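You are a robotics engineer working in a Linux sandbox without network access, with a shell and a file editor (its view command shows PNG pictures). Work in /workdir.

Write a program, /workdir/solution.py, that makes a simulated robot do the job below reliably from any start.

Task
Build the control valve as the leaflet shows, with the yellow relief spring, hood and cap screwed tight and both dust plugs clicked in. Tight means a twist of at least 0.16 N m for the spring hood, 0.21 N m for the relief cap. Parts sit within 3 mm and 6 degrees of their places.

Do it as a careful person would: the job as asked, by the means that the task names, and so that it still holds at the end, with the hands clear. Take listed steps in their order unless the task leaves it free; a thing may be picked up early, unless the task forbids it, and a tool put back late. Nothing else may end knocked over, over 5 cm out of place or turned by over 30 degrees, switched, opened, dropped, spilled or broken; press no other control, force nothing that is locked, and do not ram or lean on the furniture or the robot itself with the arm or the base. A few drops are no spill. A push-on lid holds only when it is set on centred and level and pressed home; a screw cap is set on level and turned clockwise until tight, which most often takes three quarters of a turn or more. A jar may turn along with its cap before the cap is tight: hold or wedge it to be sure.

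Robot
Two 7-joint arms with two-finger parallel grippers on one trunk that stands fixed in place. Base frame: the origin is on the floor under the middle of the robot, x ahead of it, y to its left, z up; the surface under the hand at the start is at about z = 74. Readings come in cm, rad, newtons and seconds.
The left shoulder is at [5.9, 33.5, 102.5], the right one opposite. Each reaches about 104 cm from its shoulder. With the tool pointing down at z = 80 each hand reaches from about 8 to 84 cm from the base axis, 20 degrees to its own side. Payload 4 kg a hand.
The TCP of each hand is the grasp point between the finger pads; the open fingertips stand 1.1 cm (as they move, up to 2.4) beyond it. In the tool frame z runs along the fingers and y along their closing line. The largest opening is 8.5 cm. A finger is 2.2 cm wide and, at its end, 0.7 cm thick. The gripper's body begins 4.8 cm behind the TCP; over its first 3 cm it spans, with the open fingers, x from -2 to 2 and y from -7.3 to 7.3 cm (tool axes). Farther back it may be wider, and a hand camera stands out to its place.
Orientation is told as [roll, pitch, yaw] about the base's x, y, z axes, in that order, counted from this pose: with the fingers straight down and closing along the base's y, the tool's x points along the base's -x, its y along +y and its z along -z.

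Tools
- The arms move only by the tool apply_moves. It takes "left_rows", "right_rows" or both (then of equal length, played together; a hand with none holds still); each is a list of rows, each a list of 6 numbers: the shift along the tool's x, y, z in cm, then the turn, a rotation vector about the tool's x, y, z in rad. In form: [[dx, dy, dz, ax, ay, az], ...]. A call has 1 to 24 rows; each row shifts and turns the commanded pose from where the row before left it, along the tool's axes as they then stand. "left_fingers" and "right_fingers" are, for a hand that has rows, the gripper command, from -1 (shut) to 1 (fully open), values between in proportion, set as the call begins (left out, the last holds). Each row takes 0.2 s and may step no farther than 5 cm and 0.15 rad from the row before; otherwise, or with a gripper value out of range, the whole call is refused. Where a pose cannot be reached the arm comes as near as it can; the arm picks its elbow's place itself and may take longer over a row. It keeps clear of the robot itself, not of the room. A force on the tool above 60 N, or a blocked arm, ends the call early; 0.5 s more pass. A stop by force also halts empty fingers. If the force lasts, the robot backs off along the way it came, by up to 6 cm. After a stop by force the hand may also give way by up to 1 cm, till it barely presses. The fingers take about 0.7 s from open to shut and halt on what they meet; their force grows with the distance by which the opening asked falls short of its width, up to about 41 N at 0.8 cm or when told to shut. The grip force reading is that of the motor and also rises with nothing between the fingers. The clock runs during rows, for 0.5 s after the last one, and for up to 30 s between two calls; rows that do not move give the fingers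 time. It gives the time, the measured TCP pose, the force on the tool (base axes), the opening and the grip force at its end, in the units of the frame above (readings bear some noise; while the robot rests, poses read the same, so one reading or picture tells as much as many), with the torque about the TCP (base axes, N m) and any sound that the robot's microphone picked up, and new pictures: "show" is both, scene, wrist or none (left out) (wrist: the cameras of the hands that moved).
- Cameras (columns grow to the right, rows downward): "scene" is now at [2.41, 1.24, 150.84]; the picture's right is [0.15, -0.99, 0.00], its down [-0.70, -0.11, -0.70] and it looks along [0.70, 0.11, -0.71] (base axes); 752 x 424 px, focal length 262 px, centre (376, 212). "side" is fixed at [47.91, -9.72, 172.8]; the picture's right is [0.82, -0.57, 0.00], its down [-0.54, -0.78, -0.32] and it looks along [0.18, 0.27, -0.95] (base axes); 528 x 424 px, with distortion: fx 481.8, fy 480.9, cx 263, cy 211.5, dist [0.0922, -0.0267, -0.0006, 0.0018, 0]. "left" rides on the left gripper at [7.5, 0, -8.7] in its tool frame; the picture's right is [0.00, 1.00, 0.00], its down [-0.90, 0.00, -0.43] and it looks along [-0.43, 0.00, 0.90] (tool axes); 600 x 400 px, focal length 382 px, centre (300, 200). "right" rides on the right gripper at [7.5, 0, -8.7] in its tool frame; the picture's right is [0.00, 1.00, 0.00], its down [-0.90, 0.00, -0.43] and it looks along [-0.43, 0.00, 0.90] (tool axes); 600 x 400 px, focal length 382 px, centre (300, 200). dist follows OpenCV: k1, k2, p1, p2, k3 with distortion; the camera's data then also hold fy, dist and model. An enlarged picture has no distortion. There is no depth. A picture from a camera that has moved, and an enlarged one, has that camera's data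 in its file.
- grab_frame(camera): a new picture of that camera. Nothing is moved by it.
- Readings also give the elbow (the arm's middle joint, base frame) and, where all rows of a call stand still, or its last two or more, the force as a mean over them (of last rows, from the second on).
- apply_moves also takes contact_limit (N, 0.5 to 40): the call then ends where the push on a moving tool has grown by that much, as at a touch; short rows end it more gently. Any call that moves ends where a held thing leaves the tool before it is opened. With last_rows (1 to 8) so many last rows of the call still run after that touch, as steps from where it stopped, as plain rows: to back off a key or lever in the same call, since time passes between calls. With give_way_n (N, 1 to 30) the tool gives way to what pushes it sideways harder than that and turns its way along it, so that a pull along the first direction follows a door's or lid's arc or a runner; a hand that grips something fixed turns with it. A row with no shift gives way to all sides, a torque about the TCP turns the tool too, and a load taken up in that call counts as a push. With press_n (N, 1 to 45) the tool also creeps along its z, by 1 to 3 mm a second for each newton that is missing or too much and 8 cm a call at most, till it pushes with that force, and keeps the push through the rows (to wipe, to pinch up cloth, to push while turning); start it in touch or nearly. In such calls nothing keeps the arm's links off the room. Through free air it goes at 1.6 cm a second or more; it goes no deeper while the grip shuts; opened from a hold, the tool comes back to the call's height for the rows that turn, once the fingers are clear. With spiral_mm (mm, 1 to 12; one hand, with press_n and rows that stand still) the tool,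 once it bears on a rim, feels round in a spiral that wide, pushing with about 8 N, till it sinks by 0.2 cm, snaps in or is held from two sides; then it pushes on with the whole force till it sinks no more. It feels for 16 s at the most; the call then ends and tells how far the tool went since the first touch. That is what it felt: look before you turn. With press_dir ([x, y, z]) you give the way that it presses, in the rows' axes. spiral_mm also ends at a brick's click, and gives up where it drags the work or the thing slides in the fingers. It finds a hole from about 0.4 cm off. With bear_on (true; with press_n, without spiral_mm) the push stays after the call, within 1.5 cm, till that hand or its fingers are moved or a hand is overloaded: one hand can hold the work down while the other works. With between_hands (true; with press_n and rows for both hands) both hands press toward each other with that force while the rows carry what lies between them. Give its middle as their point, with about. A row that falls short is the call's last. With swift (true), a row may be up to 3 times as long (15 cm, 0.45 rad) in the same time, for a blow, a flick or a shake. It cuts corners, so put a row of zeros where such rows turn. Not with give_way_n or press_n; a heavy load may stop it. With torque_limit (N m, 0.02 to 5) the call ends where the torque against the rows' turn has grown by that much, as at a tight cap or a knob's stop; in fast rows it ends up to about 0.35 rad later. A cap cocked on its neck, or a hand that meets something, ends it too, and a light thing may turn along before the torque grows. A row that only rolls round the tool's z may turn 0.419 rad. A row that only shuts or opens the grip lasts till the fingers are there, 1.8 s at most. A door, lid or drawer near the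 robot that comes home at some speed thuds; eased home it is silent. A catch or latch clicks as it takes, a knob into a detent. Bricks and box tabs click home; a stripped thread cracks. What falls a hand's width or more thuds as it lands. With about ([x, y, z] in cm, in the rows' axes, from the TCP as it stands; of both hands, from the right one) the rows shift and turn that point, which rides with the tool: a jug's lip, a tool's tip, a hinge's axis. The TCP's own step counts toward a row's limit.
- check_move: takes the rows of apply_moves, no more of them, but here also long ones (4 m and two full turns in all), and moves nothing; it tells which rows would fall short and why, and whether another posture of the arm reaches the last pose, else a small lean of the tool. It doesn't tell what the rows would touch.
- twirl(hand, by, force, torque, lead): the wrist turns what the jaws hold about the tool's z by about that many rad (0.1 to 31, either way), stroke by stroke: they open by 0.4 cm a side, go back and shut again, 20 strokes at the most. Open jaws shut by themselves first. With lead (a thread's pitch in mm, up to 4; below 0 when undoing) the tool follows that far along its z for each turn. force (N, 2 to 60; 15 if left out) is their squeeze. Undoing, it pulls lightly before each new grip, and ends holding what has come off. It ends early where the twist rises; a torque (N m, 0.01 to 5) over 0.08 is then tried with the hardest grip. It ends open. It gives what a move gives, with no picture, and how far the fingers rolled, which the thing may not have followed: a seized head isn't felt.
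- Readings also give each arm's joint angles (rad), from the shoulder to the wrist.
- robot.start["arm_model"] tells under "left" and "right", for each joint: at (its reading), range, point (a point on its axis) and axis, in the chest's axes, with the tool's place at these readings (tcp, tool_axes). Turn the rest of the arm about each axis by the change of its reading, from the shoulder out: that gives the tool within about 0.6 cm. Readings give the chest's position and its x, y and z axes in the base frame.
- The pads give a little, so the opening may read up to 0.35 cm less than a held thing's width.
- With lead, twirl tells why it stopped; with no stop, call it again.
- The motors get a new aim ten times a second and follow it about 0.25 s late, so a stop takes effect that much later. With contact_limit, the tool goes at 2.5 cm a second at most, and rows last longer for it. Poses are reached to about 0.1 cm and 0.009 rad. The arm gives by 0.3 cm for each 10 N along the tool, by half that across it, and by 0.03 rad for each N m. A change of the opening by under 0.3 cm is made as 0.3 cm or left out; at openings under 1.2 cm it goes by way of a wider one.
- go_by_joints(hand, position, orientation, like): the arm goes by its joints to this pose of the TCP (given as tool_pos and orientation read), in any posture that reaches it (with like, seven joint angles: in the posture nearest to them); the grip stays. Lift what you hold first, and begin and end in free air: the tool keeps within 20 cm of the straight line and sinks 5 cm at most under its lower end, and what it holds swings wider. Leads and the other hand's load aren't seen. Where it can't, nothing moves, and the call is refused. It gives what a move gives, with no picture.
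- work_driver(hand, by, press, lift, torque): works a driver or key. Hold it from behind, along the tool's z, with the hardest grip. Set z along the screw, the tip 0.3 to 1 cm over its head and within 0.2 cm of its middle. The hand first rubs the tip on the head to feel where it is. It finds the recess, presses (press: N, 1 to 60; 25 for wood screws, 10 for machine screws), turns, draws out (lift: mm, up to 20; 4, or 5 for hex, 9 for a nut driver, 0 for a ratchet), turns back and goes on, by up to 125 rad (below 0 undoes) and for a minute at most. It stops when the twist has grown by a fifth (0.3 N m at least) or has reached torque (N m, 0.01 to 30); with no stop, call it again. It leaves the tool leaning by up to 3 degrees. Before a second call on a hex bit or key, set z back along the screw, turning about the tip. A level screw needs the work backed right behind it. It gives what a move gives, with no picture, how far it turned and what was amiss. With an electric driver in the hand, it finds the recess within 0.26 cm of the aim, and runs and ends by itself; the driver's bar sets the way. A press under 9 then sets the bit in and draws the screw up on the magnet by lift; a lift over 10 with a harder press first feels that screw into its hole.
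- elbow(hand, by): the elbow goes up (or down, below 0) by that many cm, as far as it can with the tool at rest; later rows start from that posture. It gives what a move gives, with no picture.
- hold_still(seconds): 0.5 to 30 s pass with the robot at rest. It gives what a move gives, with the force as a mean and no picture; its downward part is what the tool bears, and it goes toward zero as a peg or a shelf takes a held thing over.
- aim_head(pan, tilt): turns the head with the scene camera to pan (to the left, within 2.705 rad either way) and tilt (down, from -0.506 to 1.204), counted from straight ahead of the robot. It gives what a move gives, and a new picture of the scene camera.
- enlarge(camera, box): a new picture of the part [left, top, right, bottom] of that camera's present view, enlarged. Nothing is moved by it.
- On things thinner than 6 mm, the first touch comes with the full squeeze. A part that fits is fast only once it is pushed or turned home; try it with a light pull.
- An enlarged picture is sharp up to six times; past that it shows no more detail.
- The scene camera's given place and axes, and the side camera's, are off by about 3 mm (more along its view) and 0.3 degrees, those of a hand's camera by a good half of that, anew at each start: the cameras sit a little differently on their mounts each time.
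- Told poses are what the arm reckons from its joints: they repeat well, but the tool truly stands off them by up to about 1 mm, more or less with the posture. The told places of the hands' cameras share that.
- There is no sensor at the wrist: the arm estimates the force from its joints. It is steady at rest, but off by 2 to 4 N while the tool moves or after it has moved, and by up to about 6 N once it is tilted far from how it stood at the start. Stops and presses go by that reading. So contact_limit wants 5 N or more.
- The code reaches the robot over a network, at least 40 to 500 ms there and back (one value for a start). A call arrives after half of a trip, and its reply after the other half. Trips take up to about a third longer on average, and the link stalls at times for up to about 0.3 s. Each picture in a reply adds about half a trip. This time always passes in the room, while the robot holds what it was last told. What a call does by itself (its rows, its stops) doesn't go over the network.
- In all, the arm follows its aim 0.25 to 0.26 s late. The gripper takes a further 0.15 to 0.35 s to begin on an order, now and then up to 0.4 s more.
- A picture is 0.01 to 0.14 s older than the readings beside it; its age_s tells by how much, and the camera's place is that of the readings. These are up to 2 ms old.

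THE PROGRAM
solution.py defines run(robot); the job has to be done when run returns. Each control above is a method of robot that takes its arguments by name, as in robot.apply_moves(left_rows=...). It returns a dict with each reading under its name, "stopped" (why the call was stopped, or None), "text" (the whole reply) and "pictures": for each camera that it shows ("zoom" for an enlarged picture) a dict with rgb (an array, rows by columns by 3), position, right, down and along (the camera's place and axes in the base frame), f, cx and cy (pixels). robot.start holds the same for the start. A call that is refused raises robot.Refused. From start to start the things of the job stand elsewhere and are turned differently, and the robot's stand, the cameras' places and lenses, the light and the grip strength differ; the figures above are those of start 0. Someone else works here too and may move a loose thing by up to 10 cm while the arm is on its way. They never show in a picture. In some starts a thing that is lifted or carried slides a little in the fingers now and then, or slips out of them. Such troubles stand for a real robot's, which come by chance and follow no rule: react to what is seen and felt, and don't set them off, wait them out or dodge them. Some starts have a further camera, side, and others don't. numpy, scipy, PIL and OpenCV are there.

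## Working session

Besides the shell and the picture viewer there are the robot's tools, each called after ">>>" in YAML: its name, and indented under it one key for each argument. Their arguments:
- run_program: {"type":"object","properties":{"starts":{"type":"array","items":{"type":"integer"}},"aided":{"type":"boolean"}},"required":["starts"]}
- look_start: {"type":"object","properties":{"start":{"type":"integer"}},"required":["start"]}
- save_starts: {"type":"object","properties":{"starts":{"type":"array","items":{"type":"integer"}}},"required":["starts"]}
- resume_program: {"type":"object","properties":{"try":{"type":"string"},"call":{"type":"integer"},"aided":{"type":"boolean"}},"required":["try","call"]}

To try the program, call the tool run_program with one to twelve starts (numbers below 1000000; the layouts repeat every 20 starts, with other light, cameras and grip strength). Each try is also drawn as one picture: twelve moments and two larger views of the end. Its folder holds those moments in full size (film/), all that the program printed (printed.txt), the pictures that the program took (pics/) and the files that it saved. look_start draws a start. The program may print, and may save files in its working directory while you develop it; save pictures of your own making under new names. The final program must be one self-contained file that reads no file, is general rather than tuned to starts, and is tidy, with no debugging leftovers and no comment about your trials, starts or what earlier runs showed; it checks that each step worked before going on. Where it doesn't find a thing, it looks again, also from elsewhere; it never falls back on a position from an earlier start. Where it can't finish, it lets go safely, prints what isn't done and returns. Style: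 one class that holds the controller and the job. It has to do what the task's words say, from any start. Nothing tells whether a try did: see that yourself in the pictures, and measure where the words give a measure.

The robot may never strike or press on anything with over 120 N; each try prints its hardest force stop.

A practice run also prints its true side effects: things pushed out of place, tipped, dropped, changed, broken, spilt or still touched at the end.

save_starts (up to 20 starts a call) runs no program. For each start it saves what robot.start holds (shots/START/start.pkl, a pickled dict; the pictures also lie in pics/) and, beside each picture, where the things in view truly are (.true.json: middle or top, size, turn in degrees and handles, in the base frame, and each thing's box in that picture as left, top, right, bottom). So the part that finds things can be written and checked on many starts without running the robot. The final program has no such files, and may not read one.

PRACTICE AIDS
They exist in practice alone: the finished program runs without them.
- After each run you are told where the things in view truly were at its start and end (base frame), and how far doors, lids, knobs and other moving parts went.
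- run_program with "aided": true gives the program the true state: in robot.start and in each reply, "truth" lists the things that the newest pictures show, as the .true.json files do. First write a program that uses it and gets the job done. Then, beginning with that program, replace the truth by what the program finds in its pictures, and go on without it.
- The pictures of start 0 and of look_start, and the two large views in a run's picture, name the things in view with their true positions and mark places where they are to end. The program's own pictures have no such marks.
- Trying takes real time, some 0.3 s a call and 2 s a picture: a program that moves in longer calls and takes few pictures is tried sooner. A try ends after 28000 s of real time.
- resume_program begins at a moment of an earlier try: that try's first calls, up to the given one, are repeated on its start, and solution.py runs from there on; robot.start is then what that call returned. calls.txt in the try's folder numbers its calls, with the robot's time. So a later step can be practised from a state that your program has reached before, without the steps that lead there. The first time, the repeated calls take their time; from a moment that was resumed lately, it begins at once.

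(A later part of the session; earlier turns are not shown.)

```bash
cd /workdir && cat src/c_move.py src/d_see.py
```

```text
class ValveBuilder:
    def __init__(self, robot):
        self.robot = robot
        self.readings = dict(robot.start)
        self.aim, self.lens, self.shoulder = {}, {}, {}
        for hand in HANDS:
            place, axes = self.aim[hand] = self.pose(hand)
            self.shoulder[hand] = np.add(robot.start["chest position"], robot.start["arm_model"][hand]["point"][1])
            picture = robot.start["pictures"][hand]
            told = np.column_stack([picture[key] for key in ("right", "down", "along")])
            self.lens[hand] = Record(place=axes.T @ (picture["position"] - place),
                                     axes=Rotation.from_matrix(axes.T @ told).as_matrix(),
                                     f=picture["f"], size=np.array(picture["rgb"].shape[1::-1]),
                                     shift=np.zeros(3), roll=0.0, gain=np.ones(3))
        self.body, self.table = None, TABLE_ABOUT
        self.working, self.hold, self.first_views = None, None, {}
        self.boards, self.leaflet, self.pegs, self.loose, self.fitted, self.missed = [], [], [], [], [], []

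    # ------------------------------------------------------------------ moving

    def call(self, control, **arguments):
        reply = getattr(self.robot, control)(**arguments)
        self.readings.update(reply)
        return reply

    def pose(self, hand):
        axes = Rotation.from_euler("xyz", self.readings[hand + "_orientation"]).as_matrix() @ READING_ZERO
        return np.array(self.readings[hand + "_tool_pos"]), axes

    def opening(self, hand):
        return self.readings[hand + "_width"]

    def force(self, hand):
        return np.array(self.readings[hand + "_wrist_force"])

    def follow(self, hand, poses, step=3.0, swing=0.1, rest=0, **options):
        """Goes through poses in straight lines, then rests for some rows.  False if it was stopped or fell short."""
        place, axes = self.aim[hand]
        rows = []
        for next_place, next_axes in poses:
            shift, spin = next_place - place, axes.T @ turn_between(axes, next_axes)
            count = int(np.ceil(max(np.linalg.norm(shift) / step, np.linalg.norm(spin) / swing) - 1e-6))
            rows += [np.r_[(axes @ turn(spin * i / count)).T @ shift / count, spin / count].tolist()
                     for i in range(count)]
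            place, axes = next_place, next_axes
        rows += [STILL] * max(rest, not rows)
        for batch in np.array_split(rows, -(-len(rows) // 24)):
            reply = self.call("apply_moves", **{hand + "_rows": batch.tolist()}, **options)
            if reply["stopped"] or "out of reach" in reply["text"]:
                self.aim[hand] = self.pose(hand)
                return False
        real_place, real_axes = self.pose(hand)
        if "press_n" in options or np.linalg.norm(real_place - place) > 0.6:
            self.aim[hand] = real_place, real_axes
        elif rest:
            self.aim[hand] = (place + real_place) / 2, turn(turn_between(axes, real_axes) / 2) @ axes
        else:
            self.aim[hand] = place, axes
        return True

    def shift(self, hand, by, **options):
        place, axes = self.aim[hand]
        return self.follow(hand, [(place + by, axes)], **options)

    def settle(self, hand, place, axes, tolerance=0.05):
        """Comes down to a pose, and does so anew from just above until it is met closely."""
        for _ in range(4):
            self.follow(hand, [(place + 0.4 * UP, axes), (place, axes)], step=1.5, rest=2)
            if np.linalg.norm((self.pose(hand)[0] - place)[:2]) < tolerance:
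                break

    def press(self, hand, force, rows=2, **options):
        """Bears straight down with a force."""
        self.follow(hand, [], rest=rows, press_n=force, press_dir=(self.pose(hand)[1].T @ -UP).tolist(), **options)

    def fingers(self, hand, opening):
        command = float(np.clip(2 * opening / FULL_OPENING - 1, -1, 1))
        self.call("apply_moves", **{hand + "_rows": [STILL], hand + "_fingers": command})

    @staticmethod
    def home(hand):
        return np.array([46.0, 34.0 * SIDE[hand], 102.0]), leaning(0, CAMERA_DOWN)

    def take_posture(self, hand):
        """Brings an arm, elbow up and camera outward, to its place beside the work."""
        place, axes = self.home(hand)
        angles = Rotation.from_matrix(axes @ READING_ZERO).as_euler("xyz")
        self.call("go_by_joints", hand=hand, position=place.tolist(), orientation=angles.tolist(),
                  like=[0.0, 0.1, 0.0, 2.0, 0.0, 0.6, 0.0])
        self.aim[hand] = self.pose(hand)

    def stretch(self, hand, place, axes):
        """The distance from shoulder to wrist at a pose."""
        return np.linalg.norm(place - WRIST_BEHIND_TCP * axes[:, 2] - self.shoulder[hand])

    def within_reach(self, hand, place, axes):
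        """A pose shifted toward the robot or away from it as far as the arm needs."""
        for shift in sorted(np.arange(-20, 20, 0.5), key=abs):
            if LEAST_REACH < self.stretch(hand, place + [shift, 0, 0], axes) < FULL_REACH:
                return place + [shift, 0, 0], axes
        return place, axes

    def travel_height(self, hold=None):
        """The height of the TCP at which the hand and what it holds pass over everything."""
        tops = [top_of(item) for item in self.loose + self.fitted] + [self.table + BODY_TOP + 1.2]
        hang = np.linalg.norm(frame(carried(hold, np.zeros(3), FLIP)), axis=1).max() if hold else 0.0
        return max(tops) + 1.3 + max(hang, 3.0)

    def travel(self, hand, place, axes):
        """Goes up, over and down to a pose, once the other hand is out of the way.  Whether it got there."""
        if self.working != hand:
            self.park()
        self.working = hand
        level = self.travel_height(self.hold)
        place, axes = self.within_reach(hand, place, axes)
        for _ in range(3):
            here, now = self.aim[hand]
            start = np.r_[here[:2], max(here[2], level), attitude(now)]
            end = np.r_[place[:2], max(place[2], level), attitude(axes)]
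            way = np.linspace(start, end, 2 + int(np.abs(end - start)[3:].sum() / 0.4))
            poses = [self.within_reach(hand, point[:3], leaning(*point[3:])) for point in way]
            if self.follow(hand, poses, step=3.0 if self.hold else 4.5, rest=2 * (place[2] >= level)):
                return place[2] >= level or self.follow(hand, [(place, axes)], rest=2)
            if self.readings["stopped"]:
                break
        return False

    def park(self):
        if self.working:
            self.travel(self.working, *self.home(self.working))
        self.working = None

    def straighten(self, hand):
        """Takes the posture anew if the elbow has wandered off or the wrist has flipped, as that spoils the aim."""
        angles = np.abs(self.readings[hand + "_joint angles"])
        if angles[2] > 1.0 or angles[4] > 1.7:
            self.travel(hand, *self.home(hand))
            self.take_posture(hand)

    # ------------------------------------------------------------------ seeing

    def vantage(self, hand, place, axes):
        """A view without a picture: how a hand's camera is placed at a pose."""
        lens = self.lens[hand]
        return Record(f=lens.f, centre=lens.size / 2, size=lens.size, eye=place + axes @ (lens.place + lens.shift),
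                      axes=axes @ lens.axes, tool=place, tool_axes=axes, opening=self.opening(hand))

    def look(self, hand, *at, margin=1.0):
        """A view from a hand's camera; with things to look at, enlarged as far as it holds them."""
        lens, view = self.lens[hand], self.vantage(hand, *self.pose(hand))
        zoom = 1
        if at:
            pixels = project(view, frame(*at))
            border = margin * lens.f / np.linalg.norm(at[0].middle - view.eye)
            zoom = min(3, *(lens.size / (np.ptp(pixels, axis=0) + 2 * border)))
        if zoom > 1.1:
            half = lens.size / zoom / 2
            middle = np.clip((pixels.min(axis=0) + pixels.max(axis=0)) / 2, half, lens.size - half)
            reply = self.robot.enlarge(camera=hand, box=np.r_[middle - half, middle + half].round().tolist())
        else:
            reply = self.robot.grab_frame(camera=hand)
        picture = next(iter(reply["pictures"].values()))
        told = np.column_stack([picture[key] for key in ("right", "down", "along")])
        tool_axes = told @ lens.axes.T
        view = self.vantage(hand, picture["position"] - tool_axes @ lens.place, tool_axes)
        vars(view).update(layers((picture["rgb"] * lens.gain).astype(np.float32)), f=picture["f"],
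                          centre=np.array([picture["cx"], picture["cy"]]) - 0.5, axes=told @ turn(lens.roll * UP),
                          size=np.array(picture["rgb"].shape[1::-1]))
        return view

    def calibrate(self, hand):
        """Finds how the camera sits on its mount and how it tints, from the way it shows the fingers."""
        lens = self.lens[hand]
        self.fingers(hand, 5.0)
        view = self.look(hand)
        corner = np.array([0, view.opening / 2, fingertip(view.opening)])

        def on_fingers(*marks):
            points, tangents = joined([line(*((corner + mark) * [1, side, 1]), 20)
                                       for mark in marks for side in (1, -1)])
            return view.tool + points @ view.tool_axes.T, tangents @ view.tool_axes.T

        edges = on_fingers(((1.05, 0.167, -3.4), (1.05, 0.167, -0.5)), ((1.05, 0.676, -3.4), (1.05, 0.676, -0.5)),
                           ((1.05, 0.27, -3.613), (1.05, 0.58, -3.613)), ((0.75, 0.1, 0.292), (0.75, 0.58, 0.292)),
                           ((-1.15, 0.015, -2.1), (-1.15, 0.015, -0.5)))
        along = view.axes[:, 2]
        shift, spin = match([(view, edges)], (view.tool_axes * [0.6, 0.6, 0.8]).T, [0.012 * along], view.eye, 0.02)
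        view.eye, view.axes = view.eye - shift, turn(-spin) @ view.axes
        if support(view, edges) < 0.6:
            return False
        pads = on_fingers(((1.05, 0.42, -3.0), (1.05, 0.42, -0.6)))[0]
        lens.shift, lens.roll = lens.shift - shift @ view.tool_axes, lens.roll - spin @ along
        lens.gain = lens.gain * 100 / np.median(sample(view.image, project(view, pads)), axis=0)
        return True

    def visible(self, view, points, slack=0.0, covers=()):
        """Which of the points lie in the picture, hidden by neither fingers, body, boards nor some other things."""
        pixels = project(view, points)
        border = 2 + slack * view.f / np.linalg.norm(points - view.eye, axis=1, keepdims=True)
        clear = ((pixels > border) & (pixels < view.size - 1 - border)).all(axis=1)
        solids = [(view.tool, view.tool_axes, hand_boxes(view.opening)[:11] + [[-slack / 2], [slack / 2]])]
        solids += [(np.array([x, y, top - 0.1]), posed(azimuth), np.array([[(-a, -b, -10), (a, b, 0)]]))
                   for x, y, azimuth, a, b, _, top in self.bearers()]
        for origin, axes, boxes in solids:
            clear[clear] = ~behind_boxes((points[clear] - origin) @ axes, (view.eye - origin) @ axes, boxes)
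        for cover in covers:
            if np.linalg.norm(cover.middle - points, axis=1).min(initial=np.inf) < 16:
                clear[clear] = ~behind_thing(points[clear], view.eye, cover)
        return clear

    def shown(self, view, edges, covers, slack=0.0):
        clear = self.visible(view, edges[0], slack, covers)
        return edges[0][clear], edges[1][clear]

    def others(self, item=None):
        """All that stands about but for one part."""
        return [other for other in self.loose + self.fitted + self.necks() if other is not item]

    def likeness(self, view, item, covers):
        """How well a view bears out a part, by its edges and its colour, from 0 to 1."""
        inside = marrow(item)
        inside = inside[self.visible(view, inside, covers=covers)]
        if not len(inside):
            return 0.0
        mask = np.maximum(coloured(view, item.form.colour), view.colours[..., 2] > GLARE)
        tint = sample(mask, project(view, inside)).mean() / item.form.tint
        return support(view, self.shown(view, outline(item, view.eye), covers)) * min(1.5 * tint, 1)

    def fit_resting(self, views, item, covers, reach, free=False):
        """Lays the model of a part on views of it; if free, it may also rise and tilt.  Returns (likeness, part)."""
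        spins = np.eye(3) if free else np.outer(lies(item.tilt) or bool(item.form.hexagon), UP)
        for far, swing in [(reach, 0.3)] * (1 + free) + [(0.15, 0.06)]:
            sights = [(view, self.shown(view, outline(item, view.eye), covers)) for view in views]
            shifts = np.diag([far, far, far if free else 0.15 * (len(views) > 1)])
            item = displaced(item, *match(sights, shifts, swing * spins, item.middle))
        on_paper = np.mean([sample(coloured(view, "paper"), project(view, halo(item, view.eye))).mean()
                            for view in views])
        weight = min(1.7 * (1 - on_paper), 1) * (MIRRORING if item.name == "spool" and lies(item.tilt) else 1)
        return weight * np.mean([self.likeness(view, item, covers) for view in views]), item

    def fit_cocked(self, views, item, covers, guesses=()):
        """Tries a part as leaning or hanging on something, which is less likely.  Returns pairs (likeness, part)."""
        cocked = [displaced(item, 0, 0.5 * heading(azimuth)) for azimuth in STROKE * np.arange(6)]
        fits = [self.fit_resting(views, guess, covers, 1.0, free=True)
                for guess in [item, *guesses] + cocked * (not lies(item.tilt))]
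        return [(likeness - 0.1, found) for likeness, found in fits]

    def refit(self, view, item, reach):
        """Corrects the place of a loose part if a view bears it out.  Returns the likeness."""
        likeness, found = self.fit_resting([view], item, self.others(item), reach)
        if likeness > SEEN:
            vars(item).update(vars(found), doubted=item.doubted)
        return likeness

    def fit_held(self, view, hold, reach):
        """How a part sits in the fingers as a view shows it: (likeness, hold)."""
        axes, pivot = view.tool_axes, np.array([0.0, 0.0, 1.5])
        for far in [reach] * (1 + (reach > 1)) + [0.18]:
            edges = self.shown(view, outline(carried(hold, view.tool, axes), view.eye), [])
            shift, spin = match([(view, edges)], (axes * [far, min(far / 6, 0.1), far]).T,
                                [min(far / 4, 0.25) * axes[:, 1]], view.tool + axes @ pivot, 0.1) @ axes
            hold = altered(hold, foot=pivot + turn(spin) @ (hold.foot - pivot) + shift, pitch=hold.pitch - spin[1])
        return self.likeness(view, carried(hold, view.tool, axes), []), altered(hold, foot=hold.foot * [1, 0, 1])

    def face(self, hand, item, choice=0):
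        """Brings a hand's camera to where it sees much of a thing from the side: the best place, or a later choice."""
        self.straighten(hand)
        azimuth, level = self.bearing(hand, item.middle), self.travel_height()
        options = []
        aside = 0.55 * SIDE[hand]
        for share, spot in ((1.0, (1, 0.45)), (1.0, (1 + aside, 0.55)), (0.9, (1 - aside, 0.55)), (0.6, (1, 0.95))):
            for lean in np.arange(0.7, 0.2, -0.08):
                view = self.vantage(hand, level * UP, leaning(azimuth, lean))
                sighted = back_project(view, view.centre[None] * spot, item.middle[2])[0]
                pose = self.within_reach(hand, view.tool + item.middle - sighted, view.tool_axes)
                if self.stretch(hand, *pose) > 22 + 40 * lean:
                    break
            view = self.vantage(hand, *pose)
            edges = outline(item, view.eye)[0]
            options.append((share * self.visible(view, edges, covers=self.others(item)).mean(), pose))
        self.travel(hand, *best_first(options)[choice][1])

    # ------------------------------------------------------------------ the valve body

    def seat(self, name):
        """The point where a bore's axis meets the top of the body."""
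        return self.body.centre + SEATS[name] * heading(self.body.azimuth + np.pi / 2)

    def necks(self):
        return [thing(name, self.seat(name)) for name in NECKS]

    def in_place(self, step, height, azimuth=0.0):
        """A step's part on the axis of its seat, with its foot at a height over the body."""
        return thing(step.name, self.seat(step.seat) + height * UP, azimuth)

    def body_edges(self, view, covers):
        corners = [self.body.centre + posed(self.body.azimuth) @ [x * BODY_HALF[0], y * BODY_HALF[1], 0]
                   for x, y in ((1, 1), (1, -1), (-1, -1), (-1, 1))]
        edges = [line(corners[i - 1], corners[i], 40 if i % 2 else 16) for i in range(4)]
        edges += [ring(self.seat(port), PORT_RADIUS) for port in "PT"]
        edges += [outline(neck, view.eye) for neck in self.necks()]
        return self.shown(view, joined(edges), self.fitted + covers, 0.2)

    def fit_body(self, view, reach, rise=0.0, swing=0.0, covers=()):
        """Moves the body's model onto a view if that bears it out; rise and swing free its height and its turn."""
        before = self.body
        edges = self.body_edges(view, list(covers))
        shift, spin = match([(view, edges)], np.diag([reach, reach, rise]), [swing * UP], before.centre)
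        self.body = Record(centre=before.centre + shift, azimuth=before.azimuth + spin[2])
        borne = support(view, self.body_edges(view, list(covers)))
        if borne < 0.4:
            self.body = before
        self.table = self.body.centre[2] - BODY_TOP
        return borne

    def look_down(self, hand, x, y, height, slant=0.0):
        """A view from above a point, straight down or slanting away from the robot."""
        self.straighten(hand)
        self.travel(hand, np.array([x - 3.0, y, self.table + height - 11.0]), leaning(0, CAMERA_DOWN + slant))
        return self.look(hand)

    def find_body(self):
        for hand, x, y in (("left", 63, 10), ("right", 63, -15), ("left", 50, 30), ("right", 50, -30)):
            view = self.look_down(hand, x, y, 41)
            paint = cv2.morphologyEx(coloured(view, "paint").astype(np.uint8), cv2.MORPH_CLOSE, np.ones((7, 7)))
            for patch in patches(paint, 1500)[:2]:
                points = back_project(view, patch, self.table + BODY_TOP)
                centre, azimuth = rectangle(points)
                self.body = Record(centre=np.r_[centre, self.table + BODY_TOP], azimuth=azimuth)
                close = self.look_down(hand, centre[0] - 4, centre[1], 31)
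                if self.fit_body(close, 1.5, 1.5, 0.06) > 0.5 and self.fit_body(close, 0.15, 0.3, 0.01) > 0.8:
                    return True
                self.body, self.table = None, TABLE_ABOUT
        return False
```

```bash
cd /workdir && cat src/e_survey.py src/f_plan.py
```

```text
    # ------------------------------------------------------------------ finding the parts

    def bearers(self):
        """The blocks that a part can rest on."""
        if self.body is None:
            return []
        centre, azimuth = self.body.centre, self.body.azimuth
        return [block(centre, azimuth, BODY_HALF, centre[2]),
                block(centre, azimuth, PLATE_HALF, self.table + PLATE_TOP)] + self.boards

    def on_ground(self, points):
        """Points brought to the height of what lies under them."""
        blocks = np.array(self.bearers())
        heights = np.where(beside(points, blocks) < 0, blocks[:, 6], self.table).max(axis=1)
        return np.column_stack([points[:, :2], heights])

    def grid(self, height):
        """Points all over the working area, at a height over the table."""
        x, y = np.meshgrid(np.arange(-36, 30, CELL), np.arange(-72, 72, CELL), indexing="ij")
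        return np.dstack([x, y, np.full_like(x, height - BODY_TOP)]) + self.body.centre

    def areas(self, views, masks, height, share, least):
        """The areas at a height, of at least some cm2, that a share of the views' masks agree on."""
        grid = self.grid(height)
        points = grid.reshape(-1, 3)
        votes, voters = np.zeros((2, len(points)))
        for view, mask in zip(views, masks):
            clear = self.visible(view, points, 0.6)
            votes[clear] += sample(mask, project(view, points[clear]))
            voters += clear
        agreed = (votes > share * voters) & (beside(points, self.bearers()).min(axis=1) > 0.5)
        agreed = cv2.morphologyEx(agreed.reshape(grid.shape[:2]).astype(np.uint8), cv2.MORPH_OPEN, np.ones((2, 2)))
        return [grid[patch[:, 1], patch[:, 0]] for patch in patches(agreed, least / CELL ** 2)]

    def find_boards(self, views):
        self.boards = []
        areas = self.areas(views, [coloured(view, "wood") for view in views], BOARD_TOP, 0.6, 100)
        self.boards = [block(*rectangle(area), BOARD_HALF, self.table + BOARD_TOP) for area in areas]

    def find_leaflet(self, views):
        """The leaflet leans back from its lower edge, and is kept clear of as a flight of steps."""
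        masks = [cv2.morphologyEx(coloured(view, "grey"), cv2.MORPH_CLOSE, np.ones((9, 9))) for view in views]
        areas = [area for area in self.areas(views, masks, 0, 0.7, 6) if area[:, 0].max() > self.body.centre[0] + 17]
        self.leaflet = []
        if not areas:
            return
        corners = cv2.approxPolyDP(cv2.convexHull(np.vstack(areas)[:, :2].astype(np.float32)), 0.6, True)[:, 0]
        start, end = max(zip(corners, np.roll(corners, -1, axis=0)), key=lambda edge: edge[0][1] - edge[1][1])
        azimuth = np.arctan2(end[0] - start[0], start[1] - end[1])
        for height in np.arange(0, LEAFLET_TOP, 2.0):
            centre = (start + end) / 2 + (LEAFLET_LEAN * height + 10) * heading(azimuth)[:2]
            self.leaflet.append(block(centre, azimuth, (10, np.linalg.norm(end - start) / 2), self.table + height + 2))

    def scan(self, views, masks, name, tilt, rise):
        """Tries a part wherever the views' masks show its colour.  Returns the likeliest places as (score, part)."""
        form = PARTS[name]
        spots = self.on_ground(self.grid(0).reshape(-1, 3))
        taken = self.leaflet[:1] + [bounds(item) for item in self.others()]
        spots = spots[beside(spots, taken).min(axis=1) > 0.3]
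        model = resting(name, np.zeros(3), 0.0, tilt, rise)
        hints = [sample(cv2.dilate(mask, np.ones((1 + int(25 * form.radius),) * 2)),
                        project(view, spots + model.middle)) for view, mask in zip(views, masks)]
        hinted = np.any(hints, axis=0)
        spots, hints = spots[hinted], np.array(hints)[:, hinted]
        ends = model.middle[2] + np.array([-0.3, 0.5]) * form.height * abs(np.cos(tilt))
        weights = np.array([self.visible(view, spots + max(ends[0], 0) * UP, form.radius)
                            & self.visible(view, spots + ends[1] * UP, form.radius) for view in views])
        likely = (weights * hints).sum(axis=0) > 0.6 * weights.sum(axis=0)
        spots, weights = spots[likely], weights[:, likely]
        azimuths = turns(form, tilt, min(1 / form.height, 0.25))
        tiles = np.unique(spots[:, :2] // 4, axis=0, return_inverse=True)[1].ravel()
        found = []
        for tile in np.unique(tiles):
            here, seen = spots[tiles == tile], weights[:, tiles == tile]
            scores = np.zeros((len(azimuths), len(here)))
            middle = here.mean(axis=0)
            for score, azimuth in zip(scores, azimuths):
                item = resting(name, middle, azimuth, tilt, rise)
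                for view, mask, clear in zip(views, masks, seen):
                    if clear.any():
                        points, tangents = outline(item, view.eye)
                        above = points[:, 2] > middle[2] - 0.01
                        doubled = crossings(view, points[above], tangents[above])[2]
                        offsets = here[clear, None] - middle
                        edged = (sample(view.sure, project(view, points[above] + offsets)) * doubled).sum(axis=2)
                        score[clear] += edged.mean(axis=1) * colour_fit(view, mask, item, offsets)
            scores /= seen.sum(axis=0) + 0.4
            turned, cell = np.unravel_index(scores.argmax(), scores.shape)
            found.append((scores.max(), resting(name, here[cell], azimuths[turned], tilt, rise)))
        return found

    def nearer_hand(self, item):
        return self.working if self.working and abs(item.middle[1]) < 12 else HANDS[int(item.middle[1] < 0)]

    def examine(self, item):
        """Looks at a place from three sides and tries a part there in all its poses.  Returns (likeness, part)."""
        hand, form, covers, views = self.nearer_hand(item), item.form, self.others(item), []
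        for choice in range(3):
            self.face(hand, item, choice)
            views.append(self.look(hand, item, margin=2.5))
        spot, reach = self.on_ground(item.middle[None])[0], max(1.2, form.height / 4)
        guesses = [resting(item.name, spot, item.azimuth + azimuth, tilt, rise)
                   for tilt, rise in form.stances for azimuth in turns(form, tilt, 0.55)]
        found = best_first(self.fit_resting(views, guess, covers, reach) for guess in guesses)
        if found[0][0] < SURE:
            found += self.fit_cocked(views, item, covers, [guess for _, guess in found[:2]])
        return best_first(found)[0]

    def confirm(self, item):
        """Corrects the place of a loose part by a close look, or by several if in doubt.  Whether it is there."""
        if not item.doubted:
            hand = self.nearer_hand(item)
            self.face(hand, item)
            if self.refit(self.look(hand, item), item, 0.8) > SURE:
                return True
        likeness, found = self.examine(item)
        vars(item).update(vars(found), doubted=item.doubted)
        return likeness > SEEN

    def recognise(self, name, candidates, known):
        """The true part among the likeliest places for it, or None; once parts are known, new places are examined."""
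        examined = []
        for score, item in best_first(candidates):
            if score < FAINT or len(examined) == 6 or any(likeness > SURE for likeness, _ in examined):
                break
            for old in known:
                if old.name == name and np.linalg.norm(old.middle - item.middle) < 0.6:
                    return old
            if score > PLAIN and not known:
                return item
            if all(np.linalg.norm(other.middle - item.middle) > 1.5 for _, other in examined):
                examined.append(self.examine(item))
        return next((item for likeness, item in best_first(examined) if likeness > SEEN), None)

    def find(self, views, name, known, fallen=False):
        """Adds a part to the loose ones if it is found.  A fallen one is sought where something has changed."""
        stances = PARTS[name].stances
        masks = [coloured(view, PARTS[name].colour) * (view.changes if fallen else 1) for view in views]
        for some in [stances] if fallen else [stances[:1], stances[1:]]:
            candidates = [(score * (1.0 if stance == stances[0] else 0.8), item)
                          for stance in some for score, item in self.scan(views, masks, name, *stance)]
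            item = self.recognise(name, candidates, known)
            if item:
                self.loose.append(altered(item, doubted=fallen or item.doubted))
                return True
        return False

    def overview(self, hand, ahead, aside, height):
        """A view from above, cut down to what a survey needs, and with what has changed since the first survey."""
        x, y, _ = self.body.centre
        view = self.look_down(hand, x + ahead, y + SIDE[hand] * aside, height, 0.25 * (ahead > 5))
        first = self.first_views.get((hand, ahead, aside))
        return altered(view, edges=None, sure=cv2.GaussianBlur(view.sure, (0, 0), 1.2),
                       changes=changes(view, first, self.table) if first else 1)

    def survey(self, fallen=None):
        """Finds the boards, the leaflet and all loose parts, of which one may have fallen."""
        wanted = sorted([step.name for step in STEPS[len(self.fitted):]] + [SPARE], key=list(PARTS).index)
        if fallen:
            wanted.remove(fallen)
        views, known = [], []
        for asides, aheads, height in ROUNDS:
            for hand in sorted(HANDS, key=lambda other: other != self.working):
                self.fingers(hand, 0)
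                for row, aside in enumerate(asides):
                    for ahead in aheads[::-1] if row % 2 else aheads:
                        views.append(self.overview(hand, ahead, aside, height))
                        if not fallen:
                            self.first_views[hand, ahead, aside] = altered(views[-1], colours=None, sure=None)
            known, self.loose = self.loose + known, []
            self.find_boards(views)
            self.find_leaflet(views)
            found = [self.find(views, name, known) for name in wanted]
            if (not fallen or self.find(views, fallen, known, True)) and all(found):
                break
        self.pegs = self.pegs or [post(item.foot, item.form.hollow, self.table + BOARD_TOP + PEG_HEIGHT)
                                  for item in self.loose if item.name.endswith(("spring", "washer"))]

    def neighbours_stand(self, view, item):
        """Whether the parts round one are still where they were, as far as a view shows them."""
        near = [other for other in self.loose if 0 < np.linalg.norm(other.middle - item.middle) < 14]
        return all(self.refit(view, other, 0.3) > SEEN / 2 for other in near
                   if self.visible(view, marrow(other), 0.5, self.others(other)).mean() > 0.7)

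    def forget(self, item):
        self.loose = [other for other in self.loose if other is not item]

    def locate(self, name):
        """A loose part of some name, made sure of by a fresh look, or None.  One that had a mishap comes first."""
        for attempt in range(3):
            item = max((item for item in self.loose if item.name == name), key=lambda item: item.doubted, default=None)
            there = item and self.confirm(item)
            if there and (attempt or self.neighbours_stand(self.look(self.working), item)):
                return item
            if item and not there:
                self.forget(item)
            if attempt < 2:
                self.survey(name if item and not there and not attempt else None)
        return None

    # ------------------------------------------------------------------ planning

    def bearing(self, hand, point):
        return np.arctan2(*(point - self.shoulder[hand])[1::-1])

    def obstacles(self, hand, but=None):
        """All that a hand has to keep off but for one part: table, other hand, the body's unions and what stands."""
        centre, azimuth = self.body.centre, self.body.azimuth
        blocks = [post(centre, 200, self.table), post(self.home(HANDS[hand == "left"])[0], 12, 200),
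                  block(centre, azimuth, (1.4, PLATE_HALF[1]), self.table + 3.2)]
        blocks += [post(self.seat(name) - 3.2 * heading(azimuth), 1.5, self.table + 5.5) for name in NECKS]
        blocks += [bounds(item) for item in self.others(but)]
        return np.array(blocks + self.bearers() + self.leaflet + self.pegs)

    def awkwardness(self, hand, hold, item, obstacles, level):
        """The cost of having the hand at a part, and of going straight up from there to a level."""
        place, axes = carrying(hold, item)
        twist = attitude(axes)[0] - self.bearing(hand, item.foot)
        least, stretch = sorted(self.stretch(hand, np.r_[place[:2], z], axes) for z in (place[2], level))
        if least < LEAST_REACH or stretch > FULL_REACH or abs(twist) > MOST_TWIST:
            return np.inf
        rooms = clearances(place + hand_points(hold.width + GAP) @ axes.T, obstacles)
        if rooms.min(initial=1) < 0.05:
            return np.inf
        return 3 * ((1.6 - rooms).clip(0) ** 2).sum() + 0.4 * max(stretch - EASY_REACH, 0) ** 2 + 0.5 * twist ** 2

    def deepest(self, hold, step):
        """How low a held part can be brought before the fingertips would meet the body or its neck."""
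        neck = NECKS.get(step.seat)
        floor = neck.height if neck and hold.width < 2 * neck.radius else 0.0
        return max(step.rest, floor + 0.15 - lowest_corner(*carrying(hold, thing(step.name, 0 * UP)), hold.width))

    def way_in(self, hand, hold, step, obstacles):
        """The best way to have a held part in its seat, as (cost, part); a screw is then half way through a stroke."""
        if not LEANS[0] - 0.15 < hold.pitch < LEANS[-1] + 0.15:
            return np.inf, None
        depth, level = self.deepest(hold, step), self.travel_height(hold)
        goals = [self.in_place(step, depth, azimuth) for azimuth in AZIMUTHS]
        costs = np.array([self.awkwardness(hand, hold, goal, obstacles, level) for goal in goals])
        half = round(STROKE / 2 / (AZIMUTHS[1] - AZIMUTHS[0])) if step.kind == "screw" else 0
        costs = np.lib.stride_tricks.sliding_window_view(costs, 2 * half + 1).max(axis=1)
        return costs.min() + 6 * (hold.pitch - 0.3) ** 2, goals[costs.argmin() + half]

    def way_out(self, hand, hold, obstacles):
        """The best way to have a held part on free table, upright or else its top toward the robot: (cost, part)."""
        level = self.travel_height(hold)
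        spots = self.body.centre + [[x, y, -BODY_TOP] for x in (-15, -21) for y in (0, -7, 7, -14, 14)]
        spot = spots[beside(spots, obstacles[1:]).min(axis=1).clip(max=10).argmax()]
        tilts = [0.0] + [side * tilt for tilt in PARTS[hold.name].tilts[:1] for side in (1, -1)]
        options = [(np.inf, None)]
        for tilt in tilts if hold.tilt is None else [hold.tilt]:
            lean = wrapped(hold.pitch - tilt)
            for azimuth in AZIMUTHS[::2] if ODD_LEANS[0] - 0.1 < lean < ODD_LEANS[-1] + 0.1 else ():
                goal = resting(hold.name, spot, azimuth, tilt)
                place, axes = carrying(hold, goal)
                short = max(self.table + 0.1 - (place + hand_points(hold.width) @ axes.T)[:, 2].min(), 0)
                cost = self.awkwardness(hand, hold, moved(goal, short * UP), obstacles, level)
                options.append((cost + 20 * short + lies(tilt) * (60 + 10 * goal.axes[0, 2]), goal))
        return min(options, key=lambda option: option[0])

    def takes(self, hand, item, lean, holds, obstacles, lift):
        """For either end of a part, the best of some holds with a lean, as (cost, aspect, hold)."""
        ground, best = self.on_ground(item.middle[None])[0, 2], {}
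        for aspect in aspects(item):
            for hold in holds(aspect, ground, lean):
                place, axes = carrying(hold, aspect)
                cost = self.awkwardness(hand, hold, aspect, obstacles, min(self.travel_height(hold), place[2] + lift))
                cost += 30 * sum(np.linalg.norm(place - tried) < 1.5 and np.linalg.norm(turn_between(axes, way)) < 0.3
                                 for tried, way in self.missed) + 3 * abs(np.sin(2 * hold.skew))
                if cost < best.get(round(aspect.tilt, 1), (np.inf,))[0]:
                    best[round(aspect.tilt, 1)] = cost, aspect, hold
        return best.values()

    def plan(self, item, step=None):
        """The best way to take a part and bring it to its step's seat, or without a step to free table."""
        best = Record(cost=np.inf)
        for holds, penalty in [(neat_holds, 0)] if step else [(neat_holds, 0), (rough_holds, 20)]:
            for hand in HANDS if best.cost > penalty else ():
                obstacles = self.obstacles(hand, item)
                for lean in LEANS if step else ODD_LEANS:
                    for cost, aspect, hold in self.takes(hand, item, lean, holds, obstacles, 30 if step else 3):
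                        more, goal = (self.way_in(hand, hold, step, obstacles) if step
                                      else self.way_out(hand, hold, obstacles))
                        cost += more + penalty + (0 if step else 3 * (lean - 0.3) ** 2)
                        if cost < best.cost:
                            best = Record(cost=cost, hand=hand, item=item, hold=hold, aspect=aspect, goal=goal)
        return best if best.cost < np.inf else None
```

```bash
cd /workdir && cat src/g_work.py
```

```text
    # ------------------------------------------------------------------ taking and putting

    def holds(self, hand):
        """Whether the fingers still have their part."""
        if self.hold:
            least = self.hold.width - 0.3 if self.hold.tilt is None else 0.3
            self.hold = self.hold if least < self.opening(hand) < self.hold.width + 0.6 else None
        return self.hold is not None

    def let_go(self, hand):
        self.fingers(hand, self.opening(hand) + GAP)
        self.aim[hand], self.hold = self.pose(hand), None

    def approach(self, plan):
        """Brings the open fingers round a part, after a last look.  The part as they have it, or None."""
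        hand, item, hold, aspect = plan.hand, plan.item, plan.hold, plan.aspect
        place, axes = carrying(hold, aspect)
        over = (top_of(item) + 1.5 - lowest_corner(place, axes, hold.width)) * UP
        self.fingers(hand, hold.width + GAP)
        if not self.travel(hand, place + over, axes):
            return None
        if attitude(axes)[1] > 0:
            if self.refit(self.look(hand, item), item, 0.8) < SEEN and not item.doubted:
                return None
            aspect = min(aspects(item), key=lambda other: abs(wrapped(other.azimuth - aspect.azimuth))
                         + abs(other.tilt - aspect.tilt))
            place, axes = carrying(hold, aspect)
        self.follow(hand, [(place + over, axes)])
        if not any(self.follow(hand, [(place + 0.4 * UP, axes)], step=0.4, contact_limit=limit) for limit in (8, 8)):
            return None
        self.settle(hand, place + 0.2 * hold.grounded * UP, axes, 0.08)
        if hold.grounded:
            self.shift(hand, -0.7 * UP, step=0.08, contact_limit=5)
        return aspect

    def pick(self, plan):
        """Takes a part as planned and lifts it off its place.  Whether that worked."""
        hand, aspect = plan.hand, self.approach(plan)
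        plan.item.doubted = True
        if aspect:
            self.fingers(hand, 0)
            place, axes = self.pose(hand)
            x, _, z = axes.T @ (aspect.foot - place)
            self.hold = altered(plan.hold, foot=np.array([x, plan.hold.foot[1], z]))
            if self.holds(hand) and self.shift(hand, 2.2 * UP, step=0.5, contact_limit=25) and self.holds(hand):
                self.forget(plan.item)
                return True
            self.let_go(hand)
        self.missed.append(carrying(plan.hold, plan.aspect))
        return False

    def check_hold(self, hand):
        """Looks whether the held part has slid in the fingers.  Whether it is still there."""
        if self.holds(hand) and self.hold.name in SLIDE_SEEN_FROM and self.hold.tilt is None:
            before = carried(self.hold, *self.pose(hand))
            view = self.look(hand, before)
            likeness, hold = self.fit_held(view, self.hold, 0.6)
            if likeness < SURE:
                farther, slipped = self.fit_held(view, self.hold, 1.8)
                likeness, hold = best_first([(likeness, hold), (farther - 0.1, slipped)])[0]
            slid = np.linalg.norm(carried(hold, *self.pose(hand)).foot - before.foot)
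            if likeness > SEEN and slid > SLIDE_SEEN_FROM[hold.name]:
                self.hold = hold
        return self.holds(hand)

    def set_down(self, hand):
        """Puts the held part on free table.  Whether it got there."""
        goal = self.way_out(hand, self.hold, self.obstacles(hand))[1]
        if goal:
            self.travel(hand, *carrying(self.hold, moved(goal, 2.5 * UP)))
            if self.check_hold(hand):
                place, axes = carrying(self.hold, goal)
                self.follow(hand, [(place + 1.2 * UP, axes)])
                self.follow(hand, [(place - 0.6 * UP, axes)], step=0.1, contact_limit=5)
                self.loose.append(altered(goal, doubted=True))
        arrived = bool(goal and self.hold)
        self.let_go(hand)
        return arrived

    def set_out(self, item):
        """Brings a part to free table, where it is easy to take; if it is hemmed in, a neighbour instead."""
        for other in sorted(self.loose, key=lambda other: np.linalg.norm(other.middle - item.middle)):
            near = np.linalg.norm(other.middle - item.middle) < 7 + item.form.height / 2
            plan = near and other.name != SPARE and self.plan(other)
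            if plan:
                if self.pick(plan) and not self.set_down(plan.hand):
                    self.loose.append(other)
                return

    # ------------------------------------------------------------------ fitting

    def height_held(self, hand, step):
        return (carried(self.hold, *self.pose(hand)).foot - self.seat(step.seat))[2]

    def held_over(self, hand, step, height):
        """Whether the hand still has its part, with the foot higher than some height over the body."""
        return self.holds(hand) and self.height_held(hand, step) > height

    def lower(self, hand, step, goal):
        """Lowers the held part into its seat, feeling for the way in where needed.  Whether the seat guides it."""
        depth = self.deepest(self.hold, step)
        place, axes = carrying(self.hold, goal)
        self.settle(hand, place + (step.entry + 0.4) * UP, axes)
        for _ in range(2):
            if self.held_over(hand, step, depth + 0.5):
                self.follow(hand, [(place + (depth - 0.05) * UP, axes)], step=0.3, contact_limit=8, rest=1)
        if step.kind == "click" and self.holds(hand):
            self.press(hand, 12, rows=10, give_way_n=2)
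        if self.held_over(hand, step, step.home if step.kind == "screw" else step.guided):
            self.press(hand, 10, spiral_mm=4)
        if not self.holds(hand):
            return False
        off = carried(self.hold, *self.pose(hand)).foot - self.seat(step.seat)
        return off[2] < step.guided and np.hypot(*off[:2]) < 0.9

    def insert(self, hand, step, azimuth):
        """Brings the held part to its seat and puts it in, screwed tight if it has a thread.  Whether it stays."""
        place, axes = carrying(self.hold, moved(self.in_place(step, 0.0, azimuth), -3.5 * heading(azimuth)))
        self.travel(hand, np.r_[place[:2], self.travel_height(self.hold)], axes)
        if not self.holds(hand):
            return False
        view = self.look(hand)
        self.fit_body(view, 0.3, covers=[carried(self.hold, view.tool, view.tool_axes)])
        self.travel(hand, *carrying(self.hold, self.in_place(step, step.entry + 1.0, azimuth)))
        for offset in (0.0, 0.3, -0.3):
            if not self.check_hold(hand):
                return False
            goal = moved(self.in_place(step, 0.0, azimuth), offset * heading(azimuth))
            if self.lower(hand, step, goal) and (step.kind != "screw" or self.screw(hand, step)):
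                return True
            if self.holds(hand):
                self.shift(hand, (step.entry + 1.0 - self.height_held(hand, step)) * UP, step=0.5, rest=2)
            if self.holds(hand) and self.height_held(hand, step) < step.entry:
                return True
        return False

    def wind(self, hand, step, middle, by, pressing=False):
        """Turns what sits on a neck clockwise by about an angle, in strokes about an azimuth.

        Returns how far it went, and whether it stalled.
        """
        seat, sense, gone, stalls, free = self.seat(step.seat), np.sign(by), 0.0, 0, True
        while abs(gone) < abs(by) and stalls < 2:
            start, end = attitude(self.pose(hand)[1])[0], middle - sense * STROKE / 2
            again = start + sense * STROKE * (sense * (start - end) < 0.2)
            if again != start or not free:
                self.fingers(hand, self.hold.width + GAP)
                self.aim[hand] = self.pose(hand)
                self.follow(hand, [carrying(self.hold, self.in_place(step, step.rest - LEAD * gone, azimuth))
                                   for azimuth in np.linspace(start, again, 5)[1:]], swing=0.14, rest=1)
                self.fingers(hand, 0)
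            place, axes = self.aim[hand]
            poses = [(seat + turn(-angle * UP) @ (place - seat) - LEAD * angle * UP, turn(-angle * UP) @ axes)
                     for angle in np.linspace(0, again - end, 25)[1:]]
            push = dict(press_n=5, press_dir=(axes.T @ -UP).tolist()) if pressing else {}
            free = self.follow(hand, poses, torque_limit=TIGHT, **push)
            went = again - attitude(self.pose(hand)[1])[0]
            gone, stalls = gone + went, stalls + 1 if abs(went) < 0.08 else 0
            if not self.holds(hand):
                break
        return gone, stalls == 2

    def screw(self, hand, step):
        """Screws the held part tight.  False if it misses the thread, or jams and has been undone again."""
        middle = attitude(self.pose(hand)[1])[0]
        gone, stalled = self.wind(hand, step, middle, 2.5, pressing=True)
        if not stalled and self.holds(hand):
            self.shift(hand, 2.0 * UP, step=0.15, contact_limit=8)
            if not self.holds(hand) or self.held_over(hand, step, step.rest + 0.8):
                return False
            more, stalled = self.wind(hand, step, middle, 1.3 * (step.rest - step.home) / LEAD)
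            gone += more
        if stalled and gone > 0.6 * (step.rest - step.home) / LEAD:
            return True
        if self.holds(hand):
            self.wind(hand, step, middle, -gone - 1.0)
        return False

    def in_port(self, step):
        """Whether a plug that has left the fingers stands in the mouth of its port."""
        likeness, item = self.examine(self.in_place(step, step.rest))
        return likeness > SEEN and item.tilt < 0.5 and np.hypot(*(item.foot - self.seat(step.seat))[:2]) < 0.45

    def push_home(self, hand, step, axes):
        """Rights a plug and presses it home with the shut fingertips, as these bear more than the grip."""
        place = self.seat(step.seat) + PARTS[step.name].height * UP - axes @ [-1.0, 0, fingertip(0)]
        if self.travel(hand, place + 2.0 * UP, axes):
            self.fingers(hand, 0)
            self.follow(hand, [(place + 0.4 * UP, axes)], rest=1)
            self.press(hand, 8, rows=10, give_way_n=2)
            self.press(hand, 45, rows=16, give_way_n=2)

    def fit_seated(self, views, step, item):
        """Lays the model of a part on views of its seat, at all heights that it can stick at: (likeness, part)."""
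        covers, found = self.others(item), []
        for height in np.arange(step.home, step.entry + 0.4, 0.4):
            guess = self.in_place(step, height, item.azimuth)
            sights = [(view, self.shown(view, outline(guess, view.eye), covers)) for view in views]
            shifts = [0.3 * UP] + [0.1 * view.axes[:, 0] for view in views[:2]]
            guess = moved(guess, match(sights, shifts, [], guess.middle)[0])
            likeness = np.mean([self.likeness(view, guess, covers) for view in views])
            found.append((likeness + 0.1 * (self.sits(guess, step) and not item.doubted), guess))
        return best_first(found)[0]

    def sits(self, item, step):
        """Whether a part is where the leaflet has it."""
        off = item.foot - self.in_place(step, step.home).foot
        return off[2] < TOO_HIGH and np.hypot(*off[:2]) < 0.4 and item.tilt < 0.2

    def inspect(self, hand, step, item):
        """Corrects the pose of a part that should be on its seat, from several sides if in doubt.  Whether it sits."""
        body, views = self.body, []
        for choice in range(3):
            self.face(hand, item, choice)
            views.append(self.look(hand, item, self.in_place(step, step.entry), margin=1.5))
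            self.fit_body(views[-1], 0.3, covers=[item])
            views[-1].eye, self.body = views[-1].eye + body.centre - self.body.centre, body
            likeness, found = self.fit_seated(views, step, item)
            if likeness > SURE and self.sits(found, step) and not item.doubted:
                return True
        if item.doubted and likeness < 0.85:
            likeness, found = best_first([(likeness, found)] + self.fit_cocked(views, found, self.others(item)))[0]
        if likeness > SEEN:
            vars(item).update(vars(found))
        item.doubted = True
        return likeness > SEEN and self.sits(found, step)

    def fit(self, plan, step):
        """Puts the held part in its place and looks whether it sits there."""
        hand = plan.hand
        inserted = self.insert(hand, step, plan.goal.azimuth)
        if not inserted and self.holds(hand):
            self.loose += [] if self.set_down(hand) else [plan.item]
            return False
        if inserted and step.kind == "click":
            self.press(hand, 28, rows=14, give_way_n=2)
        self.let_go(hand)
        if step.kind == "click" and (inserted or self.in_port(step)):
            self.push_home(hand, step, carrying(plan.hold, plan.goal)[1])
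        placed = self.in_place(step, step.home, attitude(self.aim[hand][1])[0])
        item = altered(placed, doubted=not inserted)
        self.loose.append(item)
        if not self.inspect(hand, step, item):
            return False
        self.forget(item)
        self.fitted.append(placed)
        return True

    # ------------------------------------------------------------------ the job

    def prepare(self):
        """Sets up the arms and their cameras, and finds the work."""
        for hand in HANDS:
            self.take_posture(hand)
            if not self.calibrate(hand):
                self.shift(hand, -6.0 * UP, rest=2)
                self.calibrate(hand)
        if not self.find_body():
            return False
        self.survey()
        return True

    def make_way(self):
        """Sets out the parts beside the body that the growing valve would keep the hands from."""
        for index, step in enumerate(STEPS):
            self.fitted = [self.in_place(earlier, earlier.home) for earlier in STEPS[:index]]
            plans = [self.plan(item, step) for item in self.loose
                     if item.name == step.name and item.foot[2] < self.table + PLATE_TOP + 0.2 and step.name != "spool"]
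            self.fitted = []
            if not all(plan and plan.cost < 12 for plan in plans):
                item = self.locate(step.name)
                if item:
                    self.set_out(item)

    def build(self, step):
        """Does one of the leaflet's steps, trying anew after a mishap."""
        for _ in range(12):
            item = self.locate(step.name)
            if item is None:
                break
            plan = item.tilt < 0.1 and self.plan(item, step)
            if not plan:
                self.set_out(item)
            elif self.pick(plan) and self.fit(plan, step):
                return True
        return False

    def run(self):
        try:
            if self.prepare():
                self.make_way()
                for step in STEPS:
                    if not self.build(step):
                        break
        except self.robot.Refused as refusal:
            print("The robot refused a move:", refusal)
        if self.hold:
            self.set_down(self.working)
        self.park()
        left = [step.name for step in STEPS[len(self.fitted):]]
        print("Not fitted: " + ", ".join(left) if left else "The valve is built.")


def run(robot):
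    ValveBuilder(robot).run()
```

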